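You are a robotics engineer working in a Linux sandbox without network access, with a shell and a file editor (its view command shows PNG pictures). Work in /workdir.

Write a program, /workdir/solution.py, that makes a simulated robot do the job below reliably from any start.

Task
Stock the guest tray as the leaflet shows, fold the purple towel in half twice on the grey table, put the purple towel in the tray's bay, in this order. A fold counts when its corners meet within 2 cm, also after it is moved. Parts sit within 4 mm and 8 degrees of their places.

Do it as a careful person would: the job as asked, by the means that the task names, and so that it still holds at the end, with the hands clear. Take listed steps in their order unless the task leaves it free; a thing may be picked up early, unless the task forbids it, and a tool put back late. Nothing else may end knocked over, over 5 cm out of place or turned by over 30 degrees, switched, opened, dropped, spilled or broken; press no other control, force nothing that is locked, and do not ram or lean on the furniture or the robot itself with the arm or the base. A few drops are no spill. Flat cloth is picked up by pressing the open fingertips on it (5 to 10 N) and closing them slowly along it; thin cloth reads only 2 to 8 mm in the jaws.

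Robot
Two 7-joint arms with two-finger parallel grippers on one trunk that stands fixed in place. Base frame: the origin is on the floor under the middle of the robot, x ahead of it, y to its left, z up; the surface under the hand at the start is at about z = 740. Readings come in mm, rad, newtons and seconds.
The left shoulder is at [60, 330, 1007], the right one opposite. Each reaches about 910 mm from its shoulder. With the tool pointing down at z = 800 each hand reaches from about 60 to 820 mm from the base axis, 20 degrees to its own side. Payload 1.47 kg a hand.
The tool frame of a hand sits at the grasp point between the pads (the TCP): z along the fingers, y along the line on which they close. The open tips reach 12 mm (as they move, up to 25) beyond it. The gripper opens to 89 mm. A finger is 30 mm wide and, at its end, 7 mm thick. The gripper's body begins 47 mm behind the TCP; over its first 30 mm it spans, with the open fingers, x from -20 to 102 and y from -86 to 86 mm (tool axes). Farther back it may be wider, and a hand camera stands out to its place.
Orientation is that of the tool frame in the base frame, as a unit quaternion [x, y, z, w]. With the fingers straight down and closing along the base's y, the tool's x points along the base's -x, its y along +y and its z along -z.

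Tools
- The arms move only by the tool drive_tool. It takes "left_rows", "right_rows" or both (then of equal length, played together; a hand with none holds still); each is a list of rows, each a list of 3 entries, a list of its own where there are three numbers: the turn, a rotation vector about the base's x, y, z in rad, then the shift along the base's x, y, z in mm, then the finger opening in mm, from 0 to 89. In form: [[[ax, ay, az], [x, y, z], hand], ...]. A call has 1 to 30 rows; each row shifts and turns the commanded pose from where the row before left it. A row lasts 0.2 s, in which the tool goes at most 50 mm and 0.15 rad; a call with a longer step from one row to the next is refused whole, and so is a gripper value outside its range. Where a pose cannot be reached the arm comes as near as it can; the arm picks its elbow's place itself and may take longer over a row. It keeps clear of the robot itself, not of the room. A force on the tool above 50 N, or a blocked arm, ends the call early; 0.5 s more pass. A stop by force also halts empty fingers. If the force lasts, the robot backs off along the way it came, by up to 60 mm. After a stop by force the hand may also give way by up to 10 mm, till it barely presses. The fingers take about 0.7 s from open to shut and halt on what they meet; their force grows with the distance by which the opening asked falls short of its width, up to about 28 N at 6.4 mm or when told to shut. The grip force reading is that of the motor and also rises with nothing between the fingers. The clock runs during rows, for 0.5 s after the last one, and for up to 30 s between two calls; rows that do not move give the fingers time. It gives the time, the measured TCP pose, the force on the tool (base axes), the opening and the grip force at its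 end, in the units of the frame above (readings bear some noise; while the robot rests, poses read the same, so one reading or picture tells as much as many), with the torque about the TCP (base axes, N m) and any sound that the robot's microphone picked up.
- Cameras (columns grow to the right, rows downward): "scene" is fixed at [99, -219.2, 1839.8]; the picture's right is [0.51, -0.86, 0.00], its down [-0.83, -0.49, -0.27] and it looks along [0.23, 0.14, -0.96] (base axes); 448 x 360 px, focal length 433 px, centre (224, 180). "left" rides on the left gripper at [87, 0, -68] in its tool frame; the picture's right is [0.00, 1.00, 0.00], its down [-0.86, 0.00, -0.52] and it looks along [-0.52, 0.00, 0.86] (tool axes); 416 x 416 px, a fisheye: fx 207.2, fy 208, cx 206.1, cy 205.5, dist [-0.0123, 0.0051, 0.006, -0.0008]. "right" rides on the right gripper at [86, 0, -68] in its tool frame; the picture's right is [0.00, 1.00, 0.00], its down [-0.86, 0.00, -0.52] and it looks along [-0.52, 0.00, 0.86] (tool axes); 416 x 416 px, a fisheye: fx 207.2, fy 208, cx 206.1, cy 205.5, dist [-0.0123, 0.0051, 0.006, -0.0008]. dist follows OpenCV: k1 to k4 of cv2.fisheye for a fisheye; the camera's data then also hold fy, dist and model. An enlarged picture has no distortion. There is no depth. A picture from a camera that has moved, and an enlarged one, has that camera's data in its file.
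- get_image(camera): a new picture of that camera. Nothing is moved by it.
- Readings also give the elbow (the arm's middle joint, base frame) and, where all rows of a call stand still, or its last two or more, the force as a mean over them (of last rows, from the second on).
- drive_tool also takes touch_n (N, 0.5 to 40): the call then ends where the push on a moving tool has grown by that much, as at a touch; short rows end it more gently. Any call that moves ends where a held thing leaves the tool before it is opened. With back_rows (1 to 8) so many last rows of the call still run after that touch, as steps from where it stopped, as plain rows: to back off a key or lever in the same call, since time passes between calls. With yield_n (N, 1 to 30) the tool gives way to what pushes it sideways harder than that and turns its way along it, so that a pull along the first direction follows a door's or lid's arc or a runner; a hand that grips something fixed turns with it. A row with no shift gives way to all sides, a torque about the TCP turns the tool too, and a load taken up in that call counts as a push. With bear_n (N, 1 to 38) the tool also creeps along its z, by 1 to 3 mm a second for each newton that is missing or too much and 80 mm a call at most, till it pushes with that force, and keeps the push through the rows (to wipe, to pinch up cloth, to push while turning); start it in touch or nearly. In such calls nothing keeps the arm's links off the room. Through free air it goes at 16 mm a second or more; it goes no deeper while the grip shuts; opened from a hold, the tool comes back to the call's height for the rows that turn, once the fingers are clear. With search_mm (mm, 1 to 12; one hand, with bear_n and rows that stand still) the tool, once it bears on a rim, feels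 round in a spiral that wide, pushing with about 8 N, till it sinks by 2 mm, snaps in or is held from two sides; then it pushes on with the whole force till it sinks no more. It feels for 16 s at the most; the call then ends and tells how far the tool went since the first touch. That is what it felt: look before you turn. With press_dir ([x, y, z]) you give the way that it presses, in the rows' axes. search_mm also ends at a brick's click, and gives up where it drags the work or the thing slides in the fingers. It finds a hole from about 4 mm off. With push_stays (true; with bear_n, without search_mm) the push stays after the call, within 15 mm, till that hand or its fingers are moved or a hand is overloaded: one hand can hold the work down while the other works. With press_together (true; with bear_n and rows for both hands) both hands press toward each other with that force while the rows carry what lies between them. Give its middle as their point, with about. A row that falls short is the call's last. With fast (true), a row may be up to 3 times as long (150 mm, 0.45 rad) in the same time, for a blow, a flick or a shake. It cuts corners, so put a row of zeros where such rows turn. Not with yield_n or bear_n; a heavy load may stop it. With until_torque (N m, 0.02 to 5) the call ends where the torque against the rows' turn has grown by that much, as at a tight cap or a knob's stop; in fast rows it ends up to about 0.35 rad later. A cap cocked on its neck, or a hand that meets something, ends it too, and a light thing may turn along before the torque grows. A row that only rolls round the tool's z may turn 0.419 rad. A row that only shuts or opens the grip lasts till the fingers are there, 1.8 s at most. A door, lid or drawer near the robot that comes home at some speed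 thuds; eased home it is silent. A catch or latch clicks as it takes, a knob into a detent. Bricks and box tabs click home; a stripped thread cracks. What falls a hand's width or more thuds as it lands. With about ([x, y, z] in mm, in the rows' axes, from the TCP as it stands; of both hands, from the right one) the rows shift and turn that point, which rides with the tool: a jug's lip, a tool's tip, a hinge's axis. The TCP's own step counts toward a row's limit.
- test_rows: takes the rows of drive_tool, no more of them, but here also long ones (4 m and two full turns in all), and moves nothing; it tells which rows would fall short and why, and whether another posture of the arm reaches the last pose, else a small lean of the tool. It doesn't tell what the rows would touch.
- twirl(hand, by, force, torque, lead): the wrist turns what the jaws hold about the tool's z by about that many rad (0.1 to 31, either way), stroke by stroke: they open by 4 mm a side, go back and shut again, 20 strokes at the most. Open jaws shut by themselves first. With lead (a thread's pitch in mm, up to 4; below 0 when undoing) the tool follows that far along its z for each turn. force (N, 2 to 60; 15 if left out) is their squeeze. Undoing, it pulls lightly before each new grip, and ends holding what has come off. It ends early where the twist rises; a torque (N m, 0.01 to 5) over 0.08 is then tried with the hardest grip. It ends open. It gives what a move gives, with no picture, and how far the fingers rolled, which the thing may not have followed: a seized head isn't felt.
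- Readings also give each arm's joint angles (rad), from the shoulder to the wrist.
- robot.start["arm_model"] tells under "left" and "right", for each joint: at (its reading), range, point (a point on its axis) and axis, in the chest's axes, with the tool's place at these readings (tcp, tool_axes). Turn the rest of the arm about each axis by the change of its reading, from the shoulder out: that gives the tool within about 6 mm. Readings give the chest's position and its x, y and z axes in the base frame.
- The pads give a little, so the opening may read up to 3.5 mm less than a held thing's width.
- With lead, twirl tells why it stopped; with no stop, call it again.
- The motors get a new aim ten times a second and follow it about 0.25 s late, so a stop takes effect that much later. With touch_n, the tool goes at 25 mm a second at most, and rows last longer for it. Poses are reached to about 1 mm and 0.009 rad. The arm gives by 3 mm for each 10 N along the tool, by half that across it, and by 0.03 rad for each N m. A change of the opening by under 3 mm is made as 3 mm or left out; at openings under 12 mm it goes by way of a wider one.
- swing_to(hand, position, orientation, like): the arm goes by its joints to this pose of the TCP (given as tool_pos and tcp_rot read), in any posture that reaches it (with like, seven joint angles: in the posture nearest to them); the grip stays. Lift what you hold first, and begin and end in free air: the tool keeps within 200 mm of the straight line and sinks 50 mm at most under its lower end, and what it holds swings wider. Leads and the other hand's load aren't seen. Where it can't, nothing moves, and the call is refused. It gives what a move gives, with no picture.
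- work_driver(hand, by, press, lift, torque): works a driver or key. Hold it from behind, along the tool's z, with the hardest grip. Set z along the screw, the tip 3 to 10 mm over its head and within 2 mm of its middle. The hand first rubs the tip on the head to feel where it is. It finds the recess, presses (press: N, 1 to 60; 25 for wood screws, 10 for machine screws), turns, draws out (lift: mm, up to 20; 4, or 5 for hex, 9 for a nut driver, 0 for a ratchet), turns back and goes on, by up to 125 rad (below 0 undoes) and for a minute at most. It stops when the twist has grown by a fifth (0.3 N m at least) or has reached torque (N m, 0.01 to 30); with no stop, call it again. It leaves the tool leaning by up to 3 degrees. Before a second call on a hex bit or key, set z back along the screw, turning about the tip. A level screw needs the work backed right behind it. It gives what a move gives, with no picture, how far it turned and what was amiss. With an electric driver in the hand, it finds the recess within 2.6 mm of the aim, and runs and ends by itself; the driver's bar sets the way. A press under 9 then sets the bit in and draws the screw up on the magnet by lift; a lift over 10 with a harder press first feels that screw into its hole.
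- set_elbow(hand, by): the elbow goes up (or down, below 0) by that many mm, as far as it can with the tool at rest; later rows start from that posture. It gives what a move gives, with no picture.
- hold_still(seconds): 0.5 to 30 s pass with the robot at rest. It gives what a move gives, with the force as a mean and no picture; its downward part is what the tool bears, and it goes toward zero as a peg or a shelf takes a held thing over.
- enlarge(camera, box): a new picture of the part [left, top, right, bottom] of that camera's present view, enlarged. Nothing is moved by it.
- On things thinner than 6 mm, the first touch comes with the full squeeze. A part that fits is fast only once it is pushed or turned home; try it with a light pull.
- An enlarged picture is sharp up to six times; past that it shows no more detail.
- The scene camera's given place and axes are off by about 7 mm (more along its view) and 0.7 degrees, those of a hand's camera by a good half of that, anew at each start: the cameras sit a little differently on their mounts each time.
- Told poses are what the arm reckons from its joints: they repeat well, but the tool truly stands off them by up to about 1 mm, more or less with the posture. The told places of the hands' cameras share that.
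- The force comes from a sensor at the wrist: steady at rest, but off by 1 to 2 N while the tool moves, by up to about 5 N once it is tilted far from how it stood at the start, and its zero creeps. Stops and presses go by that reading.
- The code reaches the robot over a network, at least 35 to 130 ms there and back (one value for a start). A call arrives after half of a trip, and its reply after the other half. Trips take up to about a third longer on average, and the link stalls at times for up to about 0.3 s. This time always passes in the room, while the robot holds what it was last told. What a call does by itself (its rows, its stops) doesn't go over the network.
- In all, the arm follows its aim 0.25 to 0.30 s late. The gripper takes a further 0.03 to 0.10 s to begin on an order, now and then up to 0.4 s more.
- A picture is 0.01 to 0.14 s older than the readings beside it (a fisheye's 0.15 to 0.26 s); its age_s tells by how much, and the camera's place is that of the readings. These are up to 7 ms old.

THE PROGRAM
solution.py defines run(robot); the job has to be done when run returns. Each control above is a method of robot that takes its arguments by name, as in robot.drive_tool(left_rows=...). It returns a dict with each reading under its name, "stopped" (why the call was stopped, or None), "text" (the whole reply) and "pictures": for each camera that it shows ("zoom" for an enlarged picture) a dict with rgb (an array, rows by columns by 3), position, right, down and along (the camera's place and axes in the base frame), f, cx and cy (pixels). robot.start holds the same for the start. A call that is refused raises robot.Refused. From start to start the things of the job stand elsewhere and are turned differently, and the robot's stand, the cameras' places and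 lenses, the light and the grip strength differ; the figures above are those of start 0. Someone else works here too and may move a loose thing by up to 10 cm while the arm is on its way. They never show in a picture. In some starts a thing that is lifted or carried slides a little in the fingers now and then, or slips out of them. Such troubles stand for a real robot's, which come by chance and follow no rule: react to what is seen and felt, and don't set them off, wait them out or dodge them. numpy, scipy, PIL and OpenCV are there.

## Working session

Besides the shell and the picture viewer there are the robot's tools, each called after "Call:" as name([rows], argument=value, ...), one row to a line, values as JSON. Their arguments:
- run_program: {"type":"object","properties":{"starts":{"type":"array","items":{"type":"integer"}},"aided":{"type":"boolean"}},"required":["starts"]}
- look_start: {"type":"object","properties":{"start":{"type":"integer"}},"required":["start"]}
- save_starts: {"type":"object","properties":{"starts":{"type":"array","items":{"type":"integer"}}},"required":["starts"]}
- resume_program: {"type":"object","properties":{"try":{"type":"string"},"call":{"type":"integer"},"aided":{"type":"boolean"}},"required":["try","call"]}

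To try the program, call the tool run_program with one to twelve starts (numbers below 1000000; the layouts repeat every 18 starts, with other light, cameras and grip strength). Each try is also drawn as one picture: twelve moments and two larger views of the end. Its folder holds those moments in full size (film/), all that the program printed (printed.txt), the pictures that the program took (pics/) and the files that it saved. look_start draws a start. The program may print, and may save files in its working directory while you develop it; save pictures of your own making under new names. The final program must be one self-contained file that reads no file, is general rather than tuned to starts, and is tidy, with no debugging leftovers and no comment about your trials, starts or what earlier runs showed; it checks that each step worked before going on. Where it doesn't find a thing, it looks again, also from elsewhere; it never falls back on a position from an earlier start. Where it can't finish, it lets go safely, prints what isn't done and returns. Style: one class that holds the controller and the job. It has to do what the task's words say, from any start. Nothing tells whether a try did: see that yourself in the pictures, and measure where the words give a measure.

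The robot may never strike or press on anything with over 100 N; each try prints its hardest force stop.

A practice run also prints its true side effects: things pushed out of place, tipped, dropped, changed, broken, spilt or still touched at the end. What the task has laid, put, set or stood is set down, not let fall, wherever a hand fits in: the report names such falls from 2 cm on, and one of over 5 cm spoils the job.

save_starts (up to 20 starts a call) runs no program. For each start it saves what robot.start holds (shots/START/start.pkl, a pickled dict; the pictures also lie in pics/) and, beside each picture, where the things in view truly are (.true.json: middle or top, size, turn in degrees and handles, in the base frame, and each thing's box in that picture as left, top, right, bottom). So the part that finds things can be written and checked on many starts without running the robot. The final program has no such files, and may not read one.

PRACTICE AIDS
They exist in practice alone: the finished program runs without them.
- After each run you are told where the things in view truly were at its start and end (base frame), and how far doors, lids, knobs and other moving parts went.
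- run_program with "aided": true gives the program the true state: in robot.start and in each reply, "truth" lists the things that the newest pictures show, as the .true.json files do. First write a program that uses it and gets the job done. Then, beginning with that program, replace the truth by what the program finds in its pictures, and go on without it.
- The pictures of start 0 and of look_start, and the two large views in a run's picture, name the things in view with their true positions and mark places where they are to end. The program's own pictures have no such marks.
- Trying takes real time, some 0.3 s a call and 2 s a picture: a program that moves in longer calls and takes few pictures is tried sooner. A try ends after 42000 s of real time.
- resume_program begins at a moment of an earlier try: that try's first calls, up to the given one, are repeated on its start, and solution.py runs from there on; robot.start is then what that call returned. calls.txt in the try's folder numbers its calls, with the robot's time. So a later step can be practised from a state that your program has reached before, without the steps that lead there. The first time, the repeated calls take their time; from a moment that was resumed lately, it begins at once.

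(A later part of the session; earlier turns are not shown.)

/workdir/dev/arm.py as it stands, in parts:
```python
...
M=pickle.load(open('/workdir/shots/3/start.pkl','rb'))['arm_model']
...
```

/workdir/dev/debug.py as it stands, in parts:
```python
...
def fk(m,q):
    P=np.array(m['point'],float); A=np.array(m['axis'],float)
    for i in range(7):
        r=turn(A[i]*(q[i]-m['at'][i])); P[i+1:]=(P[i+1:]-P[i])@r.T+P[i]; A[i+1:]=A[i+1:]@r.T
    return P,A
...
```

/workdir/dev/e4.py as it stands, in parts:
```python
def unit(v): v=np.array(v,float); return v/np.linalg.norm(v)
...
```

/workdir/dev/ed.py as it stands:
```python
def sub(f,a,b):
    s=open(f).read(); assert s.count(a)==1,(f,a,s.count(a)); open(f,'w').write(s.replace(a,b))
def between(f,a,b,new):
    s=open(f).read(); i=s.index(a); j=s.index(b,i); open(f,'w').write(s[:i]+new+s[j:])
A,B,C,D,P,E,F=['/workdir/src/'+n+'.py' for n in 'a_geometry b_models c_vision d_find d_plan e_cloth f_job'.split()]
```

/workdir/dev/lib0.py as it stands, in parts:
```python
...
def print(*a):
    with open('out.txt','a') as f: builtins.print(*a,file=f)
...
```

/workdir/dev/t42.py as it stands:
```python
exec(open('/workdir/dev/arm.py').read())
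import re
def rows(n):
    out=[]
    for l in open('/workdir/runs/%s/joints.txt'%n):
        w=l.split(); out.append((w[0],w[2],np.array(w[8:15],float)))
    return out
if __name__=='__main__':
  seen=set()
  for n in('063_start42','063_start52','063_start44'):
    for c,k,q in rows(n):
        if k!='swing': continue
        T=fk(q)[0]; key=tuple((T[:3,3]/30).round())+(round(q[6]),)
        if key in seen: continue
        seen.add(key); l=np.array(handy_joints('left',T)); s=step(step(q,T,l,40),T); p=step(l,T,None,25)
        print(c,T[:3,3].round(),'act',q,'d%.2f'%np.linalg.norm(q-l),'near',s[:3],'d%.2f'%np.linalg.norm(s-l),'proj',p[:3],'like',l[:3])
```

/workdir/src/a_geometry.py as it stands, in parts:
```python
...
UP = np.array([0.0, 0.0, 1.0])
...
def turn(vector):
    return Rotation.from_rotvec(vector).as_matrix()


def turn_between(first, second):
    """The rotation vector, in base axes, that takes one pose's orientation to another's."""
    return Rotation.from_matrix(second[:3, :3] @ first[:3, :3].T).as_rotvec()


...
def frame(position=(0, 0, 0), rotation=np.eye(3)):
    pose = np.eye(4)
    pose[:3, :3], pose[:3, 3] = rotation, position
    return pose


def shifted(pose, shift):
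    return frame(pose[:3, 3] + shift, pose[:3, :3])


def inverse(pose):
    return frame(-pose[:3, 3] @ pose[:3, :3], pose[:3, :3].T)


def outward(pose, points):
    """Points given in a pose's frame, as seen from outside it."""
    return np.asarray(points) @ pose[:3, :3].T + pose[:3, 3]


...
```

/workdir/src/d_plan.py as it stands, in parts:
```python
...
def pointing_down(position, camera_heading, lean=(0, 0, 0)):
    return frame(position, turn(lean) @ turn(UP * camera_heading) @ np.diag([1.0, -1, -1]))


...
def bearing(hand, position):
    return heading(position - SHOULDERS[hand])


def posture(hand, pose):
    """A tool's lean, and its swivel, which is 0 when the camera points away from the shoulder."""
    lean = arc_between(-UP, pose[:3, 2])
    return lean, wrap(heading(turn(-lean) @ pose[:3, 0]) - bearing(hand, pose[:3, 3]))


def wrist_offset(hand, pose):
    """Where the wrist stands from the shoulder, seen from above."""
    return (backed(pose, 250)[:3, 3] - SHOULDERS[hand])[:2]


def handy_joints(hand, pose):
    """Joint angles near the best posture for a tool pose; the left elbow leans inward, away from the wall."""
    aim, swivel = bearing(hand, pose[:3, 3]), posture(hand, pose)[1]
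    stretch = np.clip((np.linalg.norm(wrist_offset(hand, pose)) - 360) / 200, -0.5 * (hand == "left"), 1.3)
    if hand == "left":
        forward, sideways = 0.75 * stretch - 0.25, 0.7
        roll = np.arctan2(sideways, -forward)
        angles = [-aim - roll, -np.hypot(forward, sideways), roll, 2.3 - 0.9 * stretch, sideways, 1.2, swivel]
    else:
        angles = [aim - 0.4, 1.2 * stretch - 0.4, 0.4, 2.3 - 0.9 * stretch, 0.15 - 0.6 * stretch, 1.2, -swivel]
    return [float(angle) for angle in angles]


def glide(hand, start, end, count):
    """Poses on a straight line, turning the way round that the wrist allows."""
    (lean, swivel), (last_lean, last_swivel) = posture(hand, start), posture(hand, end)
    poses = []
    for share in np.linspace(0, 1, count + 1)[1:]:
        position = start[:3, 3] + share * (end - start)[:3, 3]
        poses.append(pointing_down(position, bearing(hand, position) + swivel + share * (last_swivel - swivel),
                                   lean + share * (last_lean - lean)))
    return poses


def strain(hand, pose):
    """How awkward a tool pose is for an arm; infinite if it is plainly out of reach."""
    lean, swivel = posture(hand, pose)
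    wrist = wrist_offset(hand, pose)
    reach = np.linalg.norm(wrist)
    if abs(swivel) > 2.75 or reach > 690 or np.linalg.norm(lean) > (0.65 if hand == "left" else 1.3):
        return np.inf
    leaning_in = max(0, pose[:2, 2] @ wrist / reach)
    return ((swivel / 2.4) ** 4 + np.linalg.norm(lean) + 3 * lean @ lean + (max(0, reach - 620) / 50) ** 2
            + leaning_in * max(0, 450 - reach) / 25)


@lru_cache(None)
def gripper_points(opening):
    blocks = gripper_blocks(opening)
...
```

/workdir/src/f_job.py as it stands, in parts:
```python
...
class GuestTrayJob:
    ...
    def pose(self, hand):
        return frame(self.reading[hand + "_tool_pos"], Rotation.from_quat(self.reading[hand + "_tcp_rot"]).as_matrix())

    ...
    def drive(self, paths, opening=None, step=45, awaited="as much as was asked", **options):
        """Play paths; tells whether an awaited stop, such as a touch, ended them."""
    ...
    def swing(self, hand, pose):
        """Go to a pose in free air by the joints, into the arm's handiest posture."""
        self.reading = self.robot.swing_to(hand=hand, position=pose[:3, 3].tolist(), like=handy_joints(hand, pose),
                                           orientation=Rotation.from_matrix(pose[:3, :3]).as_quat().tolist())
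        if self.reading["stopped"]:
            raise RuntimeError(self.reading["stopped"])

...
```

```bash
cd /workdir; for s in 41 42; do echo == $s; cat runs/063_start$s/joints.txt | cut -c1-150 | awk 'NR<75'; done | head -130
```

```text
== 41
c2 t6 swing tool  399  290  999 q -0.81 -0.66  0.74  2.36  0.45  1.32 -1.87 elbow  -17  197 1262 bulge 330 382 
c4 t7 drive tool  399  290  999 q -0.81 -0.66  0.74  2.36  0.45  1.32 -1.87 elbow  -17  197 1262 bulge 331 382 
c5 t8 swing tool  399  330  934 q -0.89 -0.60  0.80  2.51  0.47  1.12 -1.97 elbow    3  202 1269 bulge 336 411 
c6 t9 drive tool  400  329  935 q -0.89 -0.59  0.80  2.51  0.46  1.11 -1.96 elbow    4  202 1270 bulge 338 411 
c10 t15 drive tool  400  329  935 q -0.89 -0.59  0.80  2.51  0.46  1.11 -1.96 elbow    4  202 1270 bulge 337 411 
c11 t17 swing tool  362  400  935 q -0.90 -0.64  0.61  2.60  0.39  1.11 -0.57 elbow   -3  201 1268 bulge 332 460 
c12 t18 drive tool  362  399  934 q -0.90 -0.63  0.61  2.60  0.38  1.12 -0.56 elbow   -1  203 1269 bulge 334 460 
c16 t22 drive tool  362  400  934 q -0.90 -0.63  0.61  2.60  0.38  1.12 -0.56 elbow   -1  203 1269 bulge 333 460 
c17 t23 swing tool  362  229  935 q -0.47 -0.65  0.72  2.57  0.45  1.13 -0.07 elbow  -55  231 1263 bulge 368 342 
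c18 t24 drive tool  363  230  934 q -0.47 -0.64  0.70  2.57  0.45  1.13 -0.08 elbow  -51  234 1265 bulge 371 346 
c22 t30 drive tool  363  230  934 q -0.47 -0.64  0.70  2.57  0.45  1.13 -0.08 elbow  -53  234 1264 bulge 371 346 
c23 t32 swing tool  362   60  934 q -0.50 -0.44  1.13  2.31  0.45  1.08  0.36 elbow  -10  237 1281 bulge 353 199 
c24 t34 drive tool  363   59  935 q -0.50 -0.44  1.13  2.30  0.45  1.08  0.37 elbow   -9  238 1282 bulge 352 198 
c28 t39 drive tool  363   59  935 q -0.50 -0.44  1.13  2.30  0.45  1.08  0.37 elbow   -8  238 1282 bulge 353 198 
c29 t41 swing tool  400  140  935 q -0.50 -0.40  0.93  2.37  0.37  1.05  1.78 elbow    6  252 1289 bulge 384 274 
c30 t43 drive tool  399  139  935 q -0.50 -0.40  0.93  2.37  0.37  1.05  1.78 elbow    5  251 1289 bulge 383 273 
c34 t46 drive tool  399  139  935 q -0.50 -0.40  0.93  2.37  0.37  1.05  1.78 elbow    5  251 1289 bulge 383 273 
c35 t48 swing tool  399  350  935 q -1.05 -0.65  0.89  2.50  0.54  1.16  1.05 elbow   20  177 1259 bulge 305 416 
c36 t49 drive tool  400  348  934 q -1.04 -0.66  0.88  2.51  0.55  1.15  1.05 elbow   18  178 1258 bulge 304 415 
c42 t84 drive tool  400  349  934 q -1.04 -0.66  0.88  2.51  0.55  1.15  1.05 elbow   17  178 1260 bulge 305 416 
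c43 t86 swing tool  343  423  920 q -0.93 -0.65  0.57  2.67  0.38  1.07  1.80 elbow   -3  198 1266 bulge 325 473 
c44 t87 drive tool  343  424  838 q -0.94 -0.46  0.68  2.80  0.42  0.75  1.81 elbow   31  235 1288 bulge 373 475 
c46 t88 drive tool  342  423  819 q -0.96 -0.38  0.71  2.82  0.41  0.66  1.83 elbow   47  251 1294 bulge 391 478 
c47 t92 drive tool  342  424  779 q -1.03 -0.20  0.79  2.85  0.32  0.46  1.90 elbow   81  293 1302 bulge 436 487 
c48 t93 drive tool  343  424  779 q -1.03 -0.20  0.79  2.85  0.32  0.46  1.90 elbow   81  293 1302 bulge 436 487 
c49 t94 drive tool  343  424  804 q -0.98 -0.32  0.73  2.83  0.38  0.59  1.85 elbow   58  266 1298 bulge 407 480 
c51 t96 drive tool  343  424  927 q -0.93 -0.66  0.56  2.65  0.37  1.10  1.80 elbow   -2  198 1266 bulge 324 474 
c52 t98 swing tool  479   14  927 q -1.42 -0.58  1.85  1.85  0.60  1.19  0.76 elbow   84  152 1244 bulge 264 147 stopped (left hand): the held thing l
c53 t99 drive tool  479   14  927 q -1.42 -0.58  1.85  1.85  0.60  1.19  0.76 elbow   84  152 1244 bulge 264 147 stopped in row 1 (left hand): the hel
c54 t99 drive tool  479   14  927 q -1.42 -0.58  1.85  1.85  0.60  1.19  0.76 elbow   84  152 1244 bulge 264 147 
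c55 t101 drive tool  479   14  950 q -1.38 -0.60  1.78  1.81  0.62  1.25  0.97 elbow   78  150 1243 bulge 263 147 
c57 t102 drive tool  479   14  950 q -1.38 -0.60  1.78  1.81  0.62  1.25  0.97 elbow   78  150 1243 bulge 263 147 
c58 t104 swing tool  480   14  950 q -1.41 -0.53  1.85  1.82  0.54  1.22 -0.38 elbow   84  164 1253 bulge 280 149 
c59 t105 drive tool  479   14  950 q -1.41 -0.53  1.84  1.82  0.54  1.22 -0.37 elbow   84  164 1252 bulge 281 150 
c61 t106 drive tool  479   14  950 q -1.41 -0.53  1.84  1.82  0.54  1.22 -0.37 elbow   84  164 1252 bulge 281 150 
c62 t108 swing tool  479   14  950 q -1.42 -0.52  1.86  1.82  0.53  1.21 -1.76 elbow   86  166 1254 bulge 283 150 
c63 t110 drive tool  480   14  950 q -1.42 -0.52  1.86  1.82  0.53  1.21 -1.76 elbow   86  166 1254 bulge 283 150 
c65 t115 drive tool  480   14  950 q -1.42 -0.52  1.86  1.82  0.53  1.21 -1.76 elbow   86  166 1254 bulge 283 149 
c66 t118 swing tool  300  479 1039 q -1.30 -0.82  0.51  2.40  0.37  1.49  0.08 elbow   36  148 1241 bulge 230 485 
c67 t119 drive tool  299  480 1040 q -1.30 -0.81  0.51  2.40  0.36  1.49  0.09 elbow   36  148 1242 bulge 232 486 
c103 t172 drive tool  300  480 1040 q -1.30 -0.81  0.51  2.40  0.36  1.49  0.09 elbow   36  149 1242 bulge 233 486 
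c104 t176 swing tool  400  330  934 q -0.89 -0.59  0.80  2.51  0.47  1.12 -1.97 elbow    4  202 1269 bulge 337 412 
c105 t177 drive tool  399  329  936 q -0.89 -0.60  0.80  2.51  0.47  1.11 -1.97 elbow    2  201 1269 bulge 335 409 
c109 t182 drive tool  400  329  936 q -0.89 -0.60  0.80  2.51  0.47  1.11 -1.97 elbow    2  201 1269 bulge 335 410 
c110 t185 swing tool  362  399  934 q -0.90 -0.64  0.61  2.60  0.39  1.11 -0.56 elbow   -3  201 1268 bulge 332 459 
c111 t186 drive tool  363  400  935 q -0.90 -0.64  0.61  2.60  0.38  1.11 -0.57 elbow   -2  203 1268 bulge 333 460 
c115 t189 drive tool  363  400  935 q -0.90 -0.63  0.61  2.60  0.38  1.11 -0.57 elbow   -3  203 1269 bulge 333 461 
c116 t191 swing tool  363  229  934 q -0.47 -0.65  0.72  2.57  0.45  1.13 -0.08 elbow  -53  232 1264 bulge 368 343 
c117 t192 drive tool  362  229  935 q -0.47 -0.65  0.71  2.57  0.45  1.13 -0.07 elbow  -55  231 1264 bulge 368 343 
c121 t197 drive tool  362  229  935 q -0.47 -0.65  0.71  2.57  0.45  1.13 -0.07 elbow  -55  231 1264 bulge 368 343 
c122 t199 swing tool  362   60  934 q -0.49 -0.43  1.12  2.31  0.44  1.08  0.37 elbow   -7  241 1283 bulge 355 199 
c123 t201 drive tool  363   59  935 q -0.48 -0.43  1.12  2.31  0.44  1.07  0.37 elbow   -6  242 1283 bulge 356 200 
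c127 t206 drive tool  363   59  935 q -0.50 -0.44  1.13  2.31  0.46  1.08  0.36 elbow   -9  238 1281 bulge 353 200 
c128 t209 swing tool  400  140  934 q -0.49 -0.40  0.93  2.37  0.37  1.04  1.78 elbow    5  252 1289 bulge 384 274 
c129 t210 drive tool  399  139  935 q -0.49 -0.39  0.93  2.36  0.36  1.06  1.79 elbow    7  253 1289 bulge 385 272 
c133 t213 drive tool  399  139  935 q -0.49 -0.39  0.93  2.36  0.36  1.06  1.79 elbow    7  253 1289 bulge 385 272 
c134 t215 swing tool  399  350  934 q -1.04 -0.65  0.88  2.50  0.54  1.15  1.05 elbow   18  179 1260 bulge 306 417 
c135 t216 drive tool  400  349  935 q -1.04 -0.65  0.88  2.50  0.53  1.15  1.06 elbow   18  180 1259 bulge 307 416 
c139 t228 drive tool  400  349  935 q -1.04 -0.65  0.88  2.50  0.53  1.15  1.06 elbow   19  179 1261 bulge 307 416 
c140 t230 swing tool  299  480 1040 q -1.30 -0.82  0.51  2.40  0.36  1.49  0.08 elbow   36  147 1240 bulge 230 485 
c141 t231 drive tool  300  480 1039 q -1.30 -0.81  0.51  2.40  0.36  1.49  0.09 elbow   36  149 1242 bulge 232 485 
c187 t310 drive tool  300  480 1039 q -1.29 -0.81  0.51  2.40  0.36  1.49  0.09 elbow   35  149 1242 bulge 232 486 
c188 t312 swing tool  295  340  924 q -0.56 -1.24  0.44  2.99  0.58  1.19 -0.63 elbow -149  172 1148 bulge 298 413 
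c189 t316 drive tool  289  340  914 q  0.61 -1.41 -0.66  3.00 -0.75  1.31  0.46 elbow -153  519 1094 bulge 624 489 stopped in row 2 (left hand): the a
c190 t316 drive tool  289  341  915 q  0.61 -1.41 -0.67  3.00 -0.75  1.31  0.46 elbow -153  519 1094 bulge 623 490 
c191 t317 drive tool  288  341  923 q  0.62 -1.41 -0.64  2.98 -0.72  1.33  0.46 elbow -152  520 1094 bulge 626 490 
c192 t320 swing tool  359  341  949 q -0.76 -0.72  0.63  2.60  0.43  1.20 -1.78 elbow  -36  196 1255 bulge 329 418 
c193 t322 drive tool  360  341  950 q -0.75 -0.72  0.62  2.59  0.42  1.20 -1.79 elbow  -36  196 1254 bulge 330 419 
c195 t323 drive tool  360  341  950 q -0.76 -0.72  0.62  2.59  0.42  1.20 -1.79 elbow  -36  196 1254 bulge 330 419 
c196 t325 swing tool  359  341  950 q -0.67 -0.68  0.55  2.60  0.36  1.18 -0.33 elbow  -41  216 1262 bulge 354 425 
c197 t326 drive tool  359  341  949 q -0.66 -0.69  0.55  2.61  0.36  1.17 -0.34 elbow  -43  216 1261 bulge 354 425 
c199 t327 drive tool  359  341  949 q -0.66 -0.69  0.55  2.61  0.36  1.17 -0.34 elbow  -43  216 1261 bulge 354 425 
c200 t329 swing tool  359  341  950 q -0.89 -0.79  0.72  2.59  0.52  1.25  0.92 elbow  -28  168 1241 bulge 293 408 
c201 t330 drive tool  359  341  950 q -0.89 -0.79  0.72  2.59  0.52  1.25  0.92 elbow  -27  169 1242 bulge 294 410 
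== 42
c2 t6 swing tool  399  290  999 q -0.81 -0.66  0.75  2.36  0.44  1.33 -1.87 elbow  -16  198 1263 bulge 332 382 
c4 t7 drive tool  399  290 1000 q -0.81 -0.65  0.75  2.36  0.44  1.33 -1.87 elbow  -16  198 1263 bulge 332 382 
c5 t8 swing tool  400  330  934 q -0.89 -0.59  0.81  2.51  0.46  1.12 -1.97 elbow    6  203 1270 bulge 337 411 
c6 t9 drive tool  399  329  935 q -0.88 -0.59  0.80  2.51  0.46  1.12 -1.97 elbow    3  203 1270 bulge 337 411 
c10 t14 drive tool  399  329  935 q -0.88 -0.59  0.80  2.51  0.46  1.12 -1.97 elbow    3  203 1270 bulge 337 411 
c11 t17 swing tool  363  329  934 q -0.62 -0.66  0.56  2.63  0.37  1.12 -0.33 elbow  -40  223 1266 bulge 363 419 
c12 t18 drive tool  362  330  935 q -0.63 -0.65  0.57  2.62  0.37  1.12 -0.33 elbow  -39  223 1267 bulge 363 419 
c16 t22 drive tool  362  330  935 q -0.62 -0.65  0.57  2.62  0.37  1.12 -0.33 elbow  -39  223 1267 bulge 363 419 
c17 t23 swing tool  362  229  935 q -0.48 -0.65  0.72  2.57  0.45  1.14 -0.07 elbow  -54  231 1264 bulge 367 342 
c18 t24 drive tool  363  229  934 q -0.47 -0.66  0.72  2.58  0.46  1.13 -0.08 elbow  -55  231 1263 bulge 368 343 
c22 t29 drive tool  363  229  934 q -0.47 -0.66  0.72  2.58  0.46  1.13 -0.08 elbow  -55  231 1263 bulge 368 343 
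c23 t31 swing tool  362   59  935 q -0.49 -0.43  1.13  2.30  0.44  1.08  0.37 elbow   -8  240 1281 bulge 354 197 
c24 t32 drive tool  363   60  935 q -0.49 -0.43  1.12  2.31  0.45  1.08  0.37 elbow   -8  240 1283 bulge 355 200 
c28 t37 drive tool  363   60  935 q -0.49 -0.43  1.12  2.31  0.45  1.08  0.37 elbow   -8  240 1283 bulge 355 200 
c29 t40 swing tool  400  139  934 q -0.49 -0.39  0.93  2.37  0.37  1.04  1.78 elbow    5  254 1289 bulge 385 273 
c30 t41 drive tool  399  140  935 q -0.49 -0.39  0.93  2.36  0.36  1.06  1.78 elbow    7  253 1290 bulge 385 272 
c34 t44 drive tool  399  140  935 q -0.49 -0.39  0.93  2.36  0.36  1.06  1.78 elbow    7  253 1290 bulge 385 273 
c35 t46 swing tool  399  330  935 q -1.00 -0.67  0.89  2.50  0.55  1.16  1.10 elbow    9  176 1256 bulge 303 401 
c36 t47 drive tool  400  329  935 q -1.00 -0.66  0.89  2.50  0.55  1.16  1.10 elbow   12  178 1258 bulge 306 403 
c40 t79 drive tool  400  329  935 q -1.00 -0.66  0.89  2.50  0.55  1.16  1.10 elbow   12  178 1258 bulge 306 403 
c41 t80 swing tool  299  333 1040 q -0.69 -0.96  0.41  2.49  0.34  1.57  0.60 elbow  -90  179 1214 bulge 306 410 
c42 t81 drive tool  300  334 1039 q -0.69 -0.95  0.42  2.48  0.34  1.57  0.62 elbow  -89  178 1216 bulge 307 409 
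c45 t88 drive tool  300  334 1039 q -0.69 -0.95  0.42  2.48  0.34  1.57  0.62 elbow  -89  178 1216 bulge 306 409 
c46 t90 swing tool  419  292  920 q -0.76 -0.45  0.81  2.48  0.38  1.02  0.12 elbow   18  237 1286 bulge 379 394 
c47 t91 drive tool  420  292  839 q -0.83 -0.23  0.95  2.60  0.30  0.70  0.21 elbow   65  272 1298 bulge 419 402 
c49 t92 drive tool  419  292  818 q -0.86 -0.15  0.99  2.62  0.22  0.62  0.26 elbow   83  290 1301 bulge 437 407 
c50 t95 drive tool  418  291  779 q -0.92  0.06  1.00  2.65 -0.11  0.46  0.52 elbow  123  340 1297 bulge 489 424 
c51 t96 drive tool  418  292  779 q -0.92  0.06  1.00  2.65 -0.12  0.46  0.52 elbow  123  340 1297 bulge 488 424 
c52 t97 drive tool  418  292  803 q -0.99 -0.10  1.11  2.63  0.17  0.56  0.30 elbow   95  299 1301 bulge 447 411 
c54 t99 drive tool  418  292  928 q -0.78 -0.48  0.81  2.47  0.40  1.05  0.10 elbow   12  230 1283 bulge 371 392 
c55 t101 swing tool  509 -150  927 q -1.84 -0.90  2.24  1.10  0.67  1.42 -0.00 elbow  166  100 1165 bulge 196 -7 
c56 t103 drive tool  509 -149  793 q -1.80 -1.04  2.29  1.28  0.79  1.16 -0.09 elbow  159   75 1125 bulge 153 -7 
c58 t104 drive tool  509 -149  784 q -1.81 -1.05  2.32  1.27  0.77  1.15 -0.07 elbow  163   76 1121 bulge 153 -11 
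c59 t107 drive tool  510 -149  775 q -1.82 -1.06  2.33  1.27  0.78  1.13 -0.09 elbow  165   74 1119 bulge 151 -9 stopped in row 10 (left hand): the fo
c60 t108 drive tool  509 -149  774 q -1.82 -1.06  2.33  1.28  0.78  1.13 -0.09 elbow  164   75 1118 bulge 151 -8 
c61 t110 drive tool  509 -149  834 q -1.80 -0.98  2.27  1.25  0.74  1.24 -0.07 elbow  159   83 1141 bulge 168 -7 
c62 t111 drive tool  509 -148  834 q -1.80 -0.98  2.27  1.25  0.74  1.24 -0.07 elbow  159   83 1141 bulge 167 -7 
c64 t114 drive tool  509 -148  920 q -1.82 -0.91  2.21  1.12  0.70  1.42 -0.03 elbow  162   97 1163 bulge 191 -7 
c65 t117 swing tool  299  333 1040 q -0.68 -0.95  0.41  2.49  0.34  1.57  0.61 elbow  -90  179 1215 bulge 308 410 
c66 t118 drive tool  299  333 1040 q -0.68 -0.95  0.41  2.49  0.33  1.57  0.61 elbow  -91  180 1215 bulge 309 410 
c92 t158 drive tool  299  333 1040 q -0.68 -0.95  0.41  2.49  0.33  1.57  0.61 elbow  -90  180 1215 bulge 309 410 
c93 t161 swing tool  298  301  929 q -0.34 -1.33  0.55  3.01  0.56  1.14 -1.63 elbow -190  213 1118 bulge 339 382 
c94 t162 drive tool  299  305  929 q  0.11 -1.19  0.10  3.04 -0.02  1.00 -1.18 elbow -191  353 1165 bulge 500 421 stopped in row 1 (left hand): the ar
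c95 t163 drive tool  299  305  929 q  0.11 -1.19  0.10  3.04 -0.02  1.00 -1.18 elbow -192  353 1165 bulge 500 421 
c96 t164 drive tool  299  305  930 q  0.11 -1.19  0.10  3.04 -0.02  1.00 -1.18 elbow -191  353 1164 bulge 500 421 
c97 t166 swing tool  358  299  949 q -0.57 -0.70  0.59  2.60  0.40  1.19 -1.76 elbow  -55  220 1258 bulge 360 396 
c98 t167 drive tool  357  299  950 q -0.57 -0.71  0.58  2.60  0.40  1.19 -1.76 elbow  -56  221 1258 bulge 360 396 
c100 t168 drive tool  357  299  950 q -0.57 -0.71  0.58  2.60  0.40  1.19 -1.76 elbow  -56  221 1258 bulge 360 396 
c101 t170 swing tool  358  299  950 q -0.56 -0.70  0.58  2.60  0.39  1.19 -0.36 elbow  -55  222 1259 bulge 361 396 
c102 t171 drive tool  358  299  949 q -0.56 -0.70  0.58  2.60  0.39  1.19 -0.36 elbow  -56  223 1260 bulge 362 396 
c104 t172 drive tool  358  299  949 q -0.56 -0.70  0.58  2.60  0.39  1.19 -0.36 elbow  -56  223 1260 bulge 362 396 
c105 t174 swing tool  358  299  949 q -0.53 -0.69  0.55  2.60  0.37  1.18  1.06 elbow  -56  229 1261 bulge 370 398 
c106 t176 drive tool  358  299  950 q -0.53 -0.69  0.55  2.60  0.37  1.18  1.06 elbow  -56  230 1261 bulge 371 399 
c108 t180 drive tool  358  299  950 q -0.53 -0.69  0.55  2.60  0.37  1.18  1.06 elbow  -57  230 1262 bulge 371 399 
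```

```bash
cd /workdir; python3 t42.py 2>&1 | head -60
```

```text
python3.13: can't open file '/workdir/t42.py': [Errno 2] No such file or directory
```

```bash
cd /workdir; python3 dev/t42.py 2>&1 | head -60
```

```text
c2 [398. 288. 999.] act [-0.81 -0.66  0.75  2.36  0.44  1.33 -1.87] d0.69 near [-0.93 -0.74  0.83] d0.65 proj [-0.89 -0.71  0.8 ] like [-1.02 -0.77  1.15]
c5 [399. 329. 933.] act [-0.89 -0.59  0.81  2.51  0.46  1.12 -1.97] d0.66 near [-1.06 -0.71  0.94] d0.58 proj [-1.04 -0.69  0.93] like [-1.14 -0.77  1.14]
c11 [362. 330. 935.] act [-0.62 -0.66  0.56  2.63  0.37  1.12 -0.33] d0.75 near [-0.89 -0.8   0.78] d0.57 proj [-0.89 -0.79  0.77] like [-0.98 -0.84  0.98]
c17 [362. 230. 935.] act [-0.48 -0.65  0.72  2.57  0.45  1.14 -0.07] d0.65 near [-0.65 -0.75  0.85] d0.57 proj [-0.64 -0.75  0.84] like [-0.73 -0.81  1.05]
c23 [361.  57. 935.] act [-0.49 -0.43  1.13  2.3   0.44  1.08  0.37] d0.71 near [-0.64 -0.6   1.22] d0.60 proj [-0.61 -0.56  1.21] like [-0.73 -0.7   1.47]
c29 [400. 139. 933.] act [-0.49 -0.39  0.93  2.37  0.37  1.04  1.78] d0.84 near [-0.78 -0.62  1.14] d0.60 proj [-0.75 -0.59  1.13] like [-0.86 -0.71  1.37]
c35 [401. 330. 936.] act [-1.   -0.67  0.89  2.5   0.55  1.16  1.1 ] d0.59 near [-1.06 -0.71  0.93] d0.58 proj [-1.04 -0.7   0.92] like [-1.14 -0.77  1.14]
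c41 [ 299.  335. 1041.] act [-0.69 -0.96  0.41  2.49  0.34  1.57  0.6 ] d0.86 near [-0.75 -0.98  0.44] d0.85 proj [-0.73 -0.97  0.43] like [-0.86 -0.94  0.84]
c46 [419. 293. 921.] act [-0.76 -0.45  0.81  2.48  0.38  1.02  0.12] d0.82 near [-1.06 -0.65  1.05] d0.59 proj [-1.05 -0.64  1.04] like [-1.13 -0.74  1.23]
c55 [ 511. -151.  925.] act [-1.84 -0.9   2.24  1.1   0.67  1.42 -0.  ] d0.50 near [-1.86 -0.88  2.29] d0.49 proj [-1.86 -0.88  2.29] like [-1.56 -1.01  2.37]
c93 [299. 303. 930.] act [-0.34 -1.33  0.55  3.01  0.56  1.14 -1.63] d0.80 near [-0.4  -1.36  0.59] d0.79 proj [-0.39 -1.36  0.59] like [-0.73 -0.94  0.84]
c97 [357. 297. 948.] act [-0.57 -0.7   0.59  2.6   0.4   1.19 -1.76] d0.69 near [-0.78 -0.81  0.75] d0.58 proj [-0.77 -0.8   0.74] like [-0.87 -0.84  0.98]
c101 [357. 298. 949.] act [-0.56 -0.7   0.58  2.6   0.39  1.19 -0.36] d0.70 near [-0.78 -0.81  0.75] d0.58 proj [-0.77 -0.81  0.74] like [-0.87 -0.85  0.97]
c105 [358. 299. 951.] act [-0.53 -0.69  0.55  2.6   0.37  1.18  1.06] d0.74 near [-0.78 -0.82  0.74] d0.58 proj [-0.77 -0.81  0.73] like [-0.87 -0.85  0.97]
c213 [304. 303. 921.] act [-0.38 -1.01  0.49  2.88  0.44  1.14 -0.04] d0.69 near [-0.54 -1.09  0.62] d0.61 proj [-0.53 -1.08  0.61] like [-0.73 -0.94  0.84]
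c222 [ 342. -156.  923.] act [-1.46 -0.72  2.18  1.42  0.58  1.51 -0.1 ] d0.65 near [-1.48 -0.7   2.22] d0.64 proj [-1.48 -0.7   2.22] like [-1.3  -0.98  2.35]
c354 [468. -46. 934.] act [-1.46 -0.62  1.96  1.71  0.6   1.23  1.93] d0.59 near [-1.48 -0.59  2.01] d0.58 proj [-1.48 -0.59  2.  ] like [-1.43 -0.85  2.17]
c366 [457. -46. 937.] act [-1.4  -0.6   1.92  1.75  0.6   1.22  1.94] d0.59 near [-1.42 -0.56  1.97] d0.59 proj [-1.42 -0.57  1.96] like [-1.38 -0.83  2.14]
c371 [618. -64. 919.] act [-2.15 -1.05  2.19  0.84  0.79  1.54  1.87] d0.69 near [-2.19 -1.    2.35] d0.64 proj [-2.19 -1.    2.34] like [-1.76 -1.01  2.37]
c384 [367. -46. 934.] act [-0.95 -0.52  1.66  2.    0.56  1.16  2.04] d0.60 near [-0.95 -0.51  1.66] d0.60 proj [-0.95 -0.5   1.67] like [-1.   -0.74  1.88]
c401 [377.  14. 936.] act [-0.7  -0.31  1.4   2.17  0.35  1.05  2.08] d0.74 near [-0.8  -0.55  1.42] d0.61 proj [-0.79 -0.5   1.42] like [-0.89 -0.7   1.68]
c413 [393.  17. 934.] act [-0.9  -0.5   1.5   2.11  0.55  1.14  1.91] d0.61 near [-0.91 -0.53  1.49] d0.61 proj [-0.9  -0.49  1.5 ] like [-0.99 -0.71  1.74]
c11 [363. 399. 937.] act [-0.9  -0.64  0.61  2.6   0.39  1.12 -0.57] d0.73 near [-1.15 -0.78  0.81] d0.57 proj [-1.14 -0.77  0.8 ] like [-1.24 -0.82  1.01]
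c35 [399. 351. 935.] act [-1.06 -0.66  0.89  2.5   0.54  1.16  1.04] d0.59 near [-1.12 -0.71  0.94] d0.58 proj [-1.11 -0.7   0.92] like [-1.2  -0.77  1.14]
c43 [300. 387. 925.] act [-0.87 -0.94  0.67  2.76  0.41  1.24  0.13] d0.53 near [-0.94 -0.99  0.73] d0.50 proj [-0.95 -0.99  0.73] like [-1.08 -0.94  0.84]
c52 [406. -14. 929.] act [-1.09 -0.42  1.74  2.02  0.47  1.09  0.18] d0.62 near [-1.07 -0.51  1.68] d0.60 proj [-1.07 -0.5   1.69] like [-1.1  -0.74  1.88]
c62 [ 300.  433. 1039.] act [-1.08 -0.87  0.44  2.45  0.34  1.52  0.24] d0.82 near [-1.18 -0.91  0.5 ] d0.81 proj [-1.16 -0.9   0.48] like [-1.25 -0.93  0.85]
c85 [438. 282. 919.] act [-0.94 -0.44  1.    2.41  0.43  1.03 -0.71] d0.73 near [-1.14 -0.62  1.15] d0.59 proj [-1.12 -0.6   1.14] like [-1.21 -0.72  1.34]
c94 [512. 134. 923.] act [-1.51 -0.4   1.8   2.02  0.45  1.06 -0.7 ] d0.64 near [-1.47 -0.52  1.71] d0.60 proj [-1.47 -0.51  1.72] like [-1.49 -0.74  1.9 ]
c173 [341. 203. 948.] act [-0.33 -0.69  0.66  2.57  0.43  1.19  1.01] d0.66 near [-0.5  -0.79  0.79] d0.58 proj [-0.49 -0.78  0.78] like [-0.59 -0.82  1.01]
c177 [341. 200. 949.] act [-0.3  -0.68  0.64  2.57  0.42  1.18 -0.37] d0.68 near [-0.49 -0.79  0.79] d0.58 proj [-0.48 -0.78  0.78] like [-0.58 -0.83  1.01]
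c181 [341. 199. 951.] act [-0.25 -0.66  0.6   2.57  0.39  1.17 -1.74] d0.73 near [-0.49 -0.79  0.78] d0.58 proj [-0.48 -0.78  0.77] like [-0.58 -0.82  1.01]
c227 [426. 403. 921.] act [-1.15 -0.43  0.89  2.44  0.4   1.02 -0.26] d0.80 near [-1.42 -0.63  1.1 ] d0.60 proj [-1.4  -0.61  1.09] like [-1.49 -0.73  1.29]
c236 [408. 167. 979.] act [-0.67 -0.56  0.95  2.29  0.47  1.23 -0.42] d0.67 near [-0.8  -0.67  1.02] d0.62 proj [-0.75 -0.62  1.  ] like [-0.9  -0.72  1.34]
c277 [445.  68. 936.] act [-1.09 -0.49  1.53  2.09  0.55  1.13  1.75] d0.61 near [-1.09 -0.52  1.52] d0.61 proj [-1.09 -0.49  1.53] like [-1.17 -0.71  1.77]
c283 [328. -33. 920.] act [-0.7  -0.46  1.51  2.16  0.53  1.08 -1.04] d0.62 near [-0.71 -0.53  1.5 ] d0.61 proj [-0.71 -0.5   1.5 ] like [-0.77 -0.71  1.71]
c288 [405.  71. 936.] act [-0.61 -0.27  1.19  2.23  0.29  1.03  1.99] d0.88 near [-0.86 -0.57  1.34] d0.61 proj [-0.83 -0.52  1.33] like [-0.95 -0.7   1.59]
c294 [564.  59. 922.] act [-1.8  -0.67  2.03  1.64  0.63  1.24  1.67] d0.59 near [-1.83 -0.63  2.09] d0.58 proj [-1.83 -0.63  2.08] like [-1.74 -0.89  2.24]
c307 [340.  67. 935.] act [-0.29 -0.45  0.96  2.38  0.42  1.07  1.98] d0.75 near [-0.51 -0.63  1.12] d0.60 proj [-0.48 -0.6   1.1 ] like [-0.59 -0.72  1.34]
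c324 [338. 131. 932.] act [-0.22 -0.55  0.77  2.51  0.42  1.09  1.83] d0.72 near [-0.45 -0.7   0.95] d0.58 proj [-0.44 -0.69  0.94] like [-0.53 -0.77  1.15]
c336 [349. 116. 936.] act [-0.32 -0.53  0.87  2.45  0.45  1.1   1.83] d0.70 near [-0.51 -0.67  1.01] d0.59 proj [-0.49 -0.65  1.  ] like [-0.59 -0.74  1.23]
c43 [387. 452. 921.] act [-1.18 -0.5   0.77  2.52  0.4   1.03  0.59] d0.78 near [-1.46 -0.68  0.99] d0.58 proj [-1.44 -0.67  0.98] like [-1.53 -0.76  1.17]
c52 [402.  44. 926.] act [-0.84 -0.32  1.45  2.18  0.38  1.04  0.66] d0.71 near [-0.91 -0.53  1.45] d0.61 proj [-0.9  -0.5   1.45] like [-0.98 -0.7   1.68]
c62 [ 302.  480. 1040.] act [-1.3  -0.81  0.51  2.4   0.37  1.49  0.08] d0.79 near [-1.4  -0.85  0.57] d0.77 proj [-1.37 -0.84  0.55] like [-1.47 -0.88  0.92]
c85 [448. 344. 921.] act [-1.24 -0.51  1.11  2.38  0.52  1.07  1.11] d0.64 near [-1.33 -0.61  1.17] d0.60 proj [-1.32 -0.59  1.16] like [-1.41 -0.71  1.37]
c140 [303. 333. 925.] act [-0.57 -1.01  0.48  2.86  0.49  1.2  -0.48] d0.69 near [-0.68 -1.06  0.57] d0.65 proj [-0.67 -1.05  0.56] like [-0.85 -0.94  0.84]
c149 [405.  41. 935.] act [-1.21 -0.49  1.73  1.94  0.44  1.35 -0.44] d0.63 near [-1.21 -0.5   1.72] d0.63 proj [-1.21 -0.49  1.73] like [-1.24 -0.75  1.94]
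c220 [540. 171. 923.] act [-1.72 -0.41  1.91  1.96  0.45  1.08  0.04] d0.64 near [-1.65 -0.52  1.8 ] d0.60 proj [-1.65 -0.52  1.8 ] like [-1.65 -0.76  1.97]
c229 [404.  38. 930.] act [-0.88 -0.45  1.46  2.16  0.51  1.08 -1.77] d0.63 near [-0.91 -0.54  1.45] d0.61 proj [-0.9  -0.5   1.46] like [-0.98 -0.7   1.69]
c289 [501. 100. 935.] act [-1.42 -0.52  1.72  1.96  0.56  1.16  1.65] d0.60 near [-1.42 -0.51  1.73] d0.60 proj [-1.43 -0.5   1.73] like [-1.45 -0.75  1.93]
c295 [386. -10. 923.] act [-0.94 -0.47  1.61  2.09  0.53  1.09 -1.16] d0.61 near [-0.94 -0.52  1.59] d0.61 proj [-0.94 -0.5   1.6 ] like [-0.99 -0.72  1.8 ]
c300 [453.  96. 936.] act [-1.11 -0.5   1.49  2.11  0.55  1.14  1.69] d0.61 near [-1.12 -0.53  1.48] d0.61 proj [-1.11 -0.49  1.49] like [-1.2  -0.71  1.74]
c306 [616.  90. 919.] act [-2.12 -0.66  2.3   1.48  0.5   1.23  1.69] d0.59 near [-2.06 -0.71  2.19] d0.56 proj [-2.06 -0.71  2.19] like [-1.93 -0.97  2.34]
c319 [368.  99. 934.] act [-0.47 -0.48  1.02  2.37  0.46  1.09  1.84] d0.69 near [-0.63 -0.63  1.13] d0.60 proj [-0.6  -0.6   1.11] like [-0.71 -0.72  1.36]
c348 [397. 131. 936.] act [-0.49 -0.4   0.95  2.36  0.37  1.05  1.8 ] d0.82 near [-0.76 -0.62  1.15] d0.60 proj [-0.74 -0.59  1.13] like [-0.85 -0.71  1.38]
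```

```bash
cd /workdir; cat > /tmp/e1.py <<'EOF'
exec(open('/workdir/dev/ed.py').read())
between(P,'def handy_joints','def glide','''def handy_joints(hand, pose):
    """Joint angles near the best posture for a tool pose; the left elbow leans inward, away from the wall."""
    aim, swivel = bearing(hand, pose[:3, 3]), posture(hand, pose)[1]
    stretch = np.clip((np.linalg.norm(wrist_offset(hand, pose)) - 360) / 200, -0.5 * (hand == "left"), 1.3)
    if hand == "right":
        return np.array([aim - 0.4, 1.2 * stretch - 0.4, 0.4, 2.3 - 0.9 * stretch, 0.15 - 0.6 * stretch, 1.2, -swivel])
    forward, sideways = 0.75 * stretch - 0.25, 0.7
    roll = np.arctan2(sideways, -forward)
    return np.array([-aim - roll, -np.hypot(forward, sideways), roll, 2.3 - 0.9 * stretch, sideways, 1.2, swivel])


def solve_joints(model, chest, pose, angles):
    """The joint angles, close to some first ones, that bring an arm's tool to a pose."""
    for _ in range(12):
        link, points, axes = chest, [], []
        for point, axis, angle in zip(model["point"], unit(model["axis"]), angles - model["at"]):
            points.append(outward(link, point))
            axes.append(link[:3, :3] @ axis)
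            link = link @ frame(point, turn(axis * angle)) @ inverse(frame(point))
        tool = link @ frame(model["tcp"], np.transpose(model["tool_axes"]))
        slopes = np.c_[np.cross(axes, tool[:3, 3] - points) / 1000, axes].T
        step = np.linalg.pinv(slopes, 0.01) @ np.r_[(pose - tool)[:3, 3] / 1000, turn_between(tool, pose)]
        angles = angles + step / max(1, np.abs(step).max() / 0.4)
    return np.clip(angles, *np.transpose(model["range"]))


''')
between(P,'def strain','@lru_cache','''def strain(hand, pose):
    """How awkward a tool pose is for an arm; infinite if it is out of reach, or would turn an elbow to the wall."""
    lean, swivel = posture(hand, pose)
    wrist = wrist_offset(hand, pose)
    reach, tilt = np.linalg.norm(wrist), np.linalg.norm(lean)
    nearest, most_tilt, twist = (238, 0.65, swivel - 0.45) if hand == "left" else (0, 1.3, swivel)
    if max(abs(swivel), abs(twist)) > 2.75 or not nearest < reach < 690 or tilt > most_tilt:
        return np.inf
    leaning_in = max(0, pose[:2, 2] @ wrist / reach)
    return ((twist / 2.4) ** 4 + tilt + 3 * tilt ** 2 + max(0, (reach - 620) / 50, (265 - reach) / 15) ** 2
            + leaning_in * max(0, 450 - reach) / 25)


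''')
sub(F,'''        self.reading = self.robot.swing_to(hand=hand, position=pose[:3, 3].tolist(), like=handy_joints(hand, pose),
''','''        start = self.robot.start
        chest = frame(start["chest position"], np.transpose(start["chest axes"]))
        angles = solve_joints(start["arm_model"][hand], chest, pose, handy_joints(hand, pose))
        self.reading = self.robot.swing_to(hand=hand, position=pose[:3, 3].tolist(), like=angles.tolist(),
''')
EOF
python3 /tmp/e1.py; cat > dev/t43.py <<'EOF'
exec(open('/workdir/dev/t42.py').read().split("if __name__")[0])
import time
CH=frame([0,0,1007])
# left: every swing target of run 063 -> solved posture, error, bulge and after a descent to z=779
seen=set(); out=[]
for n in [d.split('/')[-1] for d in sorted(glob.glob('/workdir/runs/063_start*'))]:
    try: R=rows(n)
    except Exception as e: print(n,e); continue
    for c,k,q in R:
        if k!='swing': continue
        T=fk(q)[0]; key=tuple((T[:3,3]/30).round())+(round(q[6]),)
        if key in seen: continue
        seen.add(key); t=time.time(); s=solve_joints(M['left'],CH,T,handy_joints('left',T)); dt=time.time()-t
        e=np.linalg.norm((fk(s)[0]-T)[:3,3]); low=shifted(T,UP*(779-T[2,3]))
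        b1=drive(q,[low]); b2=drive(s,[low])
        out.append((b2[1],b1[1],e,T[:3,3].round(),s,b2[0],strain('left',T),np.linalg.norm(wrist_offset('left',T))))
out.sort(key=lambda o:-o[0])
for o in out[:25]: print('%4.0f (was %4.0f) e%.1f'%o[:3],*o[3:6],'%.1f %.0f'%o[6:])
print(max(o[2] for o in out),len(out),dt)
EOF
python3 dev/t43.py
```

```text
 434 (was  456) e0.0 [345. 411. 923.] [-1.27 -0.64  0.79  2.55  0.57  1.31  0.88] [-1.49 -0.18  1.18  2.73  0.54  0.68  0.95] 0.4 327
 422 (was  556) e0.0 [412. 470. 927.] [-1.66 -0.51  1.1   2.35  0.61  1.2  -1.55] [-2.36 -0.32  1.97  2.49  0.7   0.7  -1.6 ] 0.3 392
 395 (was  489) e0.0 [387. 452. 921.] [-1.44 -0.67  0.98  2.5   0.61  1.13  0.42] [-1.91 -0.32  1.65  2.65  0.64  0.55  0.46] 0.0 348
 394 (was  439) e0.0 [399. 290. 999.] [-0.9  -0.71  0.8   2.35  0.5   1.36 -1.92] [-1.37 -0.24  1.57  2.69  0.52  0.52 -1.83] 0.4 342
 385 (was  412) e0.0 [400. 346. 935.] [-1.09 -0.69  0.92  2.5   0.59  1.18  1.01] [-1.53 -0.3   1.58  2.68  0.61  0.54  1.06] 0.0 341
 385 (was  401) e0.0 [450. 279. 933.] [-1.69 -0.31  1.58  2.08  0.5   1.44 -1.72] [-2.1  -0.59  2.06  2.2   0.81  1.17 -1.97] 1.1 462
 384 (was  442) e0.0 [331. 473. 921.] [-1.39 -0.77  0.82  2.63  0.59  1.16 -0.95] [-1.65 -0.34  1.3   2.8   0.67  0.53 -0.92] 0.1 305
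 384 (was  407) e0.0 [410. 489. 921.] [-1.68 -0.6   1.14  2.38  0.61  1.12  0.6 ] [-2.21 -0.42  1.86  2.52  0.73  0.63  0.56] 0.0 384
 383 (was  432) e0.0 [365. 378. 938.] [-1.06 -0.78  0.79  2.6   0.57  1.2  -0.65] [-1.32 -0.32  1.3   2.8   0.66  0.52 -0.63] 0.1 306
 383 (was  457) e0.0 [399. 327. 933.] [-1.04 -0.69  0.92  2.5   0.58  1.18 -2.07] [-1.48 -0.3   1.58  2.68  0.61  0.55 -2.01] 0.5 341
 382 (was  407) e0.0 [404. 375. 921.] [-1.21 -0.67  0.98  2.51  0.61  1.13  1.03] [-1.67 -0.32  1.63  2.66  0.64  0.55  1.07] 0.1 346
 381 (was  481) e0.0 [411. 444. 922.] [-1.49 -0.63  1.07  2.43  0.61  1.12  0.68] [-2.01 -0.38  1.79  2.58  0.69  0.59  0.67] 0.0 369
 380 (was  393) e0.0 [ 302.  479. 1042.] [-1.36 -0.85  0.55  2.4   0.4   1.51  0.04] [-1.48 -0.35  1.08  2.88  0.66  0.52  0.03] 0.1 282
 379 (was  404) e0.0 [401. 330. 936.] [-1.04 -0.7   0.92  2.5   0.58  1.18  1.07] [-1.48 -0.31  1.58  2.68  0.62  0.54  1.12] 0.1 340
 379 (was  388) e0.0 [359. 342. 949.] [-0.91 -0.81  0.74  2.59  0.54  1.26  0.9 ] [-1.14 -0.34  1.23  2.82  0.66  0.54  0.92] 0.0 299
 378 (was  435) e0.0 [344. 425. 920.] [-1.2  -0.79  0.8   2.65  0.58  1.17  1.62] [-1.43 -0.35  1.25  2.82  0.68  0.54  1.64] 0.3 298
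 377 (was  397) e0.0 [295. 340. 925.] [-0.6  -1.26  0.47  2.99  0.62  1.22 -0.66] [-0.43 -0.56  0.79  3.17  1.22  0.37 -0.91] inf 177
 377 (was  420) e0.0 [358. 340. 947.] [-0.91 -0.8   0.75  2.59  0.54  1.26 -1.88] [-1.14 -0.34  1.24  2.81  0.66  0.55 -1.86] 0.4 300
 376 (was  435) e0.0 [358. 343. 949.] [-0.92 -0.8   0.74  2.58  0.53  1.27 -0.49] [-1.15 -0.34  1.25  2.81  0.65  0.55 -0.47] 0.0 301
 376 (was  436) e0.0 [362. 330. 935.] [-0.89 -0.79  0.77  2.61  0.56  1.22 -0.5 ] [-1.12 -0.34  1.26  2.81  0.67  0.54 -0.48] 0.0 301
 375 (was  540) e0.0 [426. 403. 921.] [-1.4  -0.61  1.09  2.42  0.61  1.12 -0.43] [-1.94 -0.38  1.81  2.56  0.7   0.6  -0.45] 0.0 373
 375 (was  421) e0.0 [357. 350. 922.] [-0.93 -0.8   0.78  2.66  0.58  1.17  0.3 ] [-1.15 -0.35  1.23  2.83  0.69  0.53  0.32] 0.1 295
 375 (was  425) e0.0 [357. 297. 948.] [-0.77 -0.8   0.74  2.59  0.54  1.26 -1.89] [-0.99 -0.34  1.24  2.81  0.66  0.55 -1.87] 0.4 301
 375 (was  431) e0.0 [358. 299. 951.] [-0.77 -0.81  0.73  2.58  0.54  1.26  0.9 ] [-1.   -0.34  1.24  2.82  0.66  0.54  0.93] 0.0 299
 374 (was  425) e0.0 [357. 298. 949.] [-0.77 -0.81  0.74  2.59  0.53  1.27 -0.5 ] [-0.99 -0.34  1.24  2.82  0.66  0.54 -0.47] 0.0 300
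7.142878512180676e-10 140 0.0033621788024902344
```

```bash
cd /workdir; cat > dev/t44.py <<'EOF'
exec(open('/workdir/dev/arm.py').read())
CH=frame([0,0,1007]); m=M['right']
for x,y,z,a in((400,-380,1000,0),(440,-150,935,1.57),(450,-100,935,-1.57),(340,-540,1040,0),(400,100,935,0.7),(500,-500,935,-1),(330,-330,935,0)):
    T=pointing_down((x,y,z),a); l=handy_joints('right',T); s=solve_joints(m,CH,T,l); F,P,A=fk(s,m)
    print((x,y,z,a),l,s,np.linalg.norm((F-T)[:3,3]).round(2),P[3].round())
EOF
python3 dev/t44.py; grep -m3 -n "right_joint\|right joint" -r runs/063_start44/* | head; ls runs/063_start44; head -5 runs/063_start44/calls.txt
```

```text
(400, -380, 1000, 0) [-0.55 -0.4   0.4   2.3   0.15  1.2  -0.15] [-0.54 -0.48  0.33  2.37  0.16  1.23 -0.29] 0.0 [ -10. -269. 1290.]
(440, -150, 935, 1.57) [ 0.04 -0.04  0.4   2.03 -0.03  1.2  -1.13] [ 0.04 -0.14  0.39  2.27  0.06  0.99 -1.18] 0.0 [  68. -310. 1304.]
(450, -100, 935, -1.57) [ 0.13  0.16  0.4   1.88 -0.13  1.2   2.1 ] [ 0.11 -0.02  0.42  2.16  0.01  1.    2.09] 0.0 [  99. -304. 1301.]
(340, -540, 1040, 0) [-1.04 -0.4   0.4   2.3   0.15  1.2  -0.64] [-1.04 -0.47  0.32  2.25  0.15  1.34 -0.79] 0.0 [  30. -246. 1291.]
(400, 100, 935, 0.7) [ 0.5   0.73  0.4   1.45 -0.41  1.2   0.2 ] [ 0.42  0.33  0.55  1.77 -0.19  1.1   0.33] 0.0 [ 174. -249. 1270.]
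(500, -500, 935, -1) [-0.77  0.27  0.4   1.8  -0.19  1.2   0.63] [-0.8   0.04  0.44  2.09 -0.02  1.01  0.65] 0.0 [ 118. -358. 1298.]
(330, -330, 935, 0) [-0.4  -0.4   0.4   2.3   0.15  1.2  -0.  ] [-0.34 -0.73  0.31  2.72  0.22  1.13 -0.2 ] 0.0 [ -83. -263. 1259.]
calls.txt
film.png
joints.txt
notes.pkl
out.txt
printed.txt
solution.py
1 3.2 s swing_to
2 7.4 s swing_to
3 7.5 s get_image
4 8.7 s drive_tool
5 9.7 s swing_to
```

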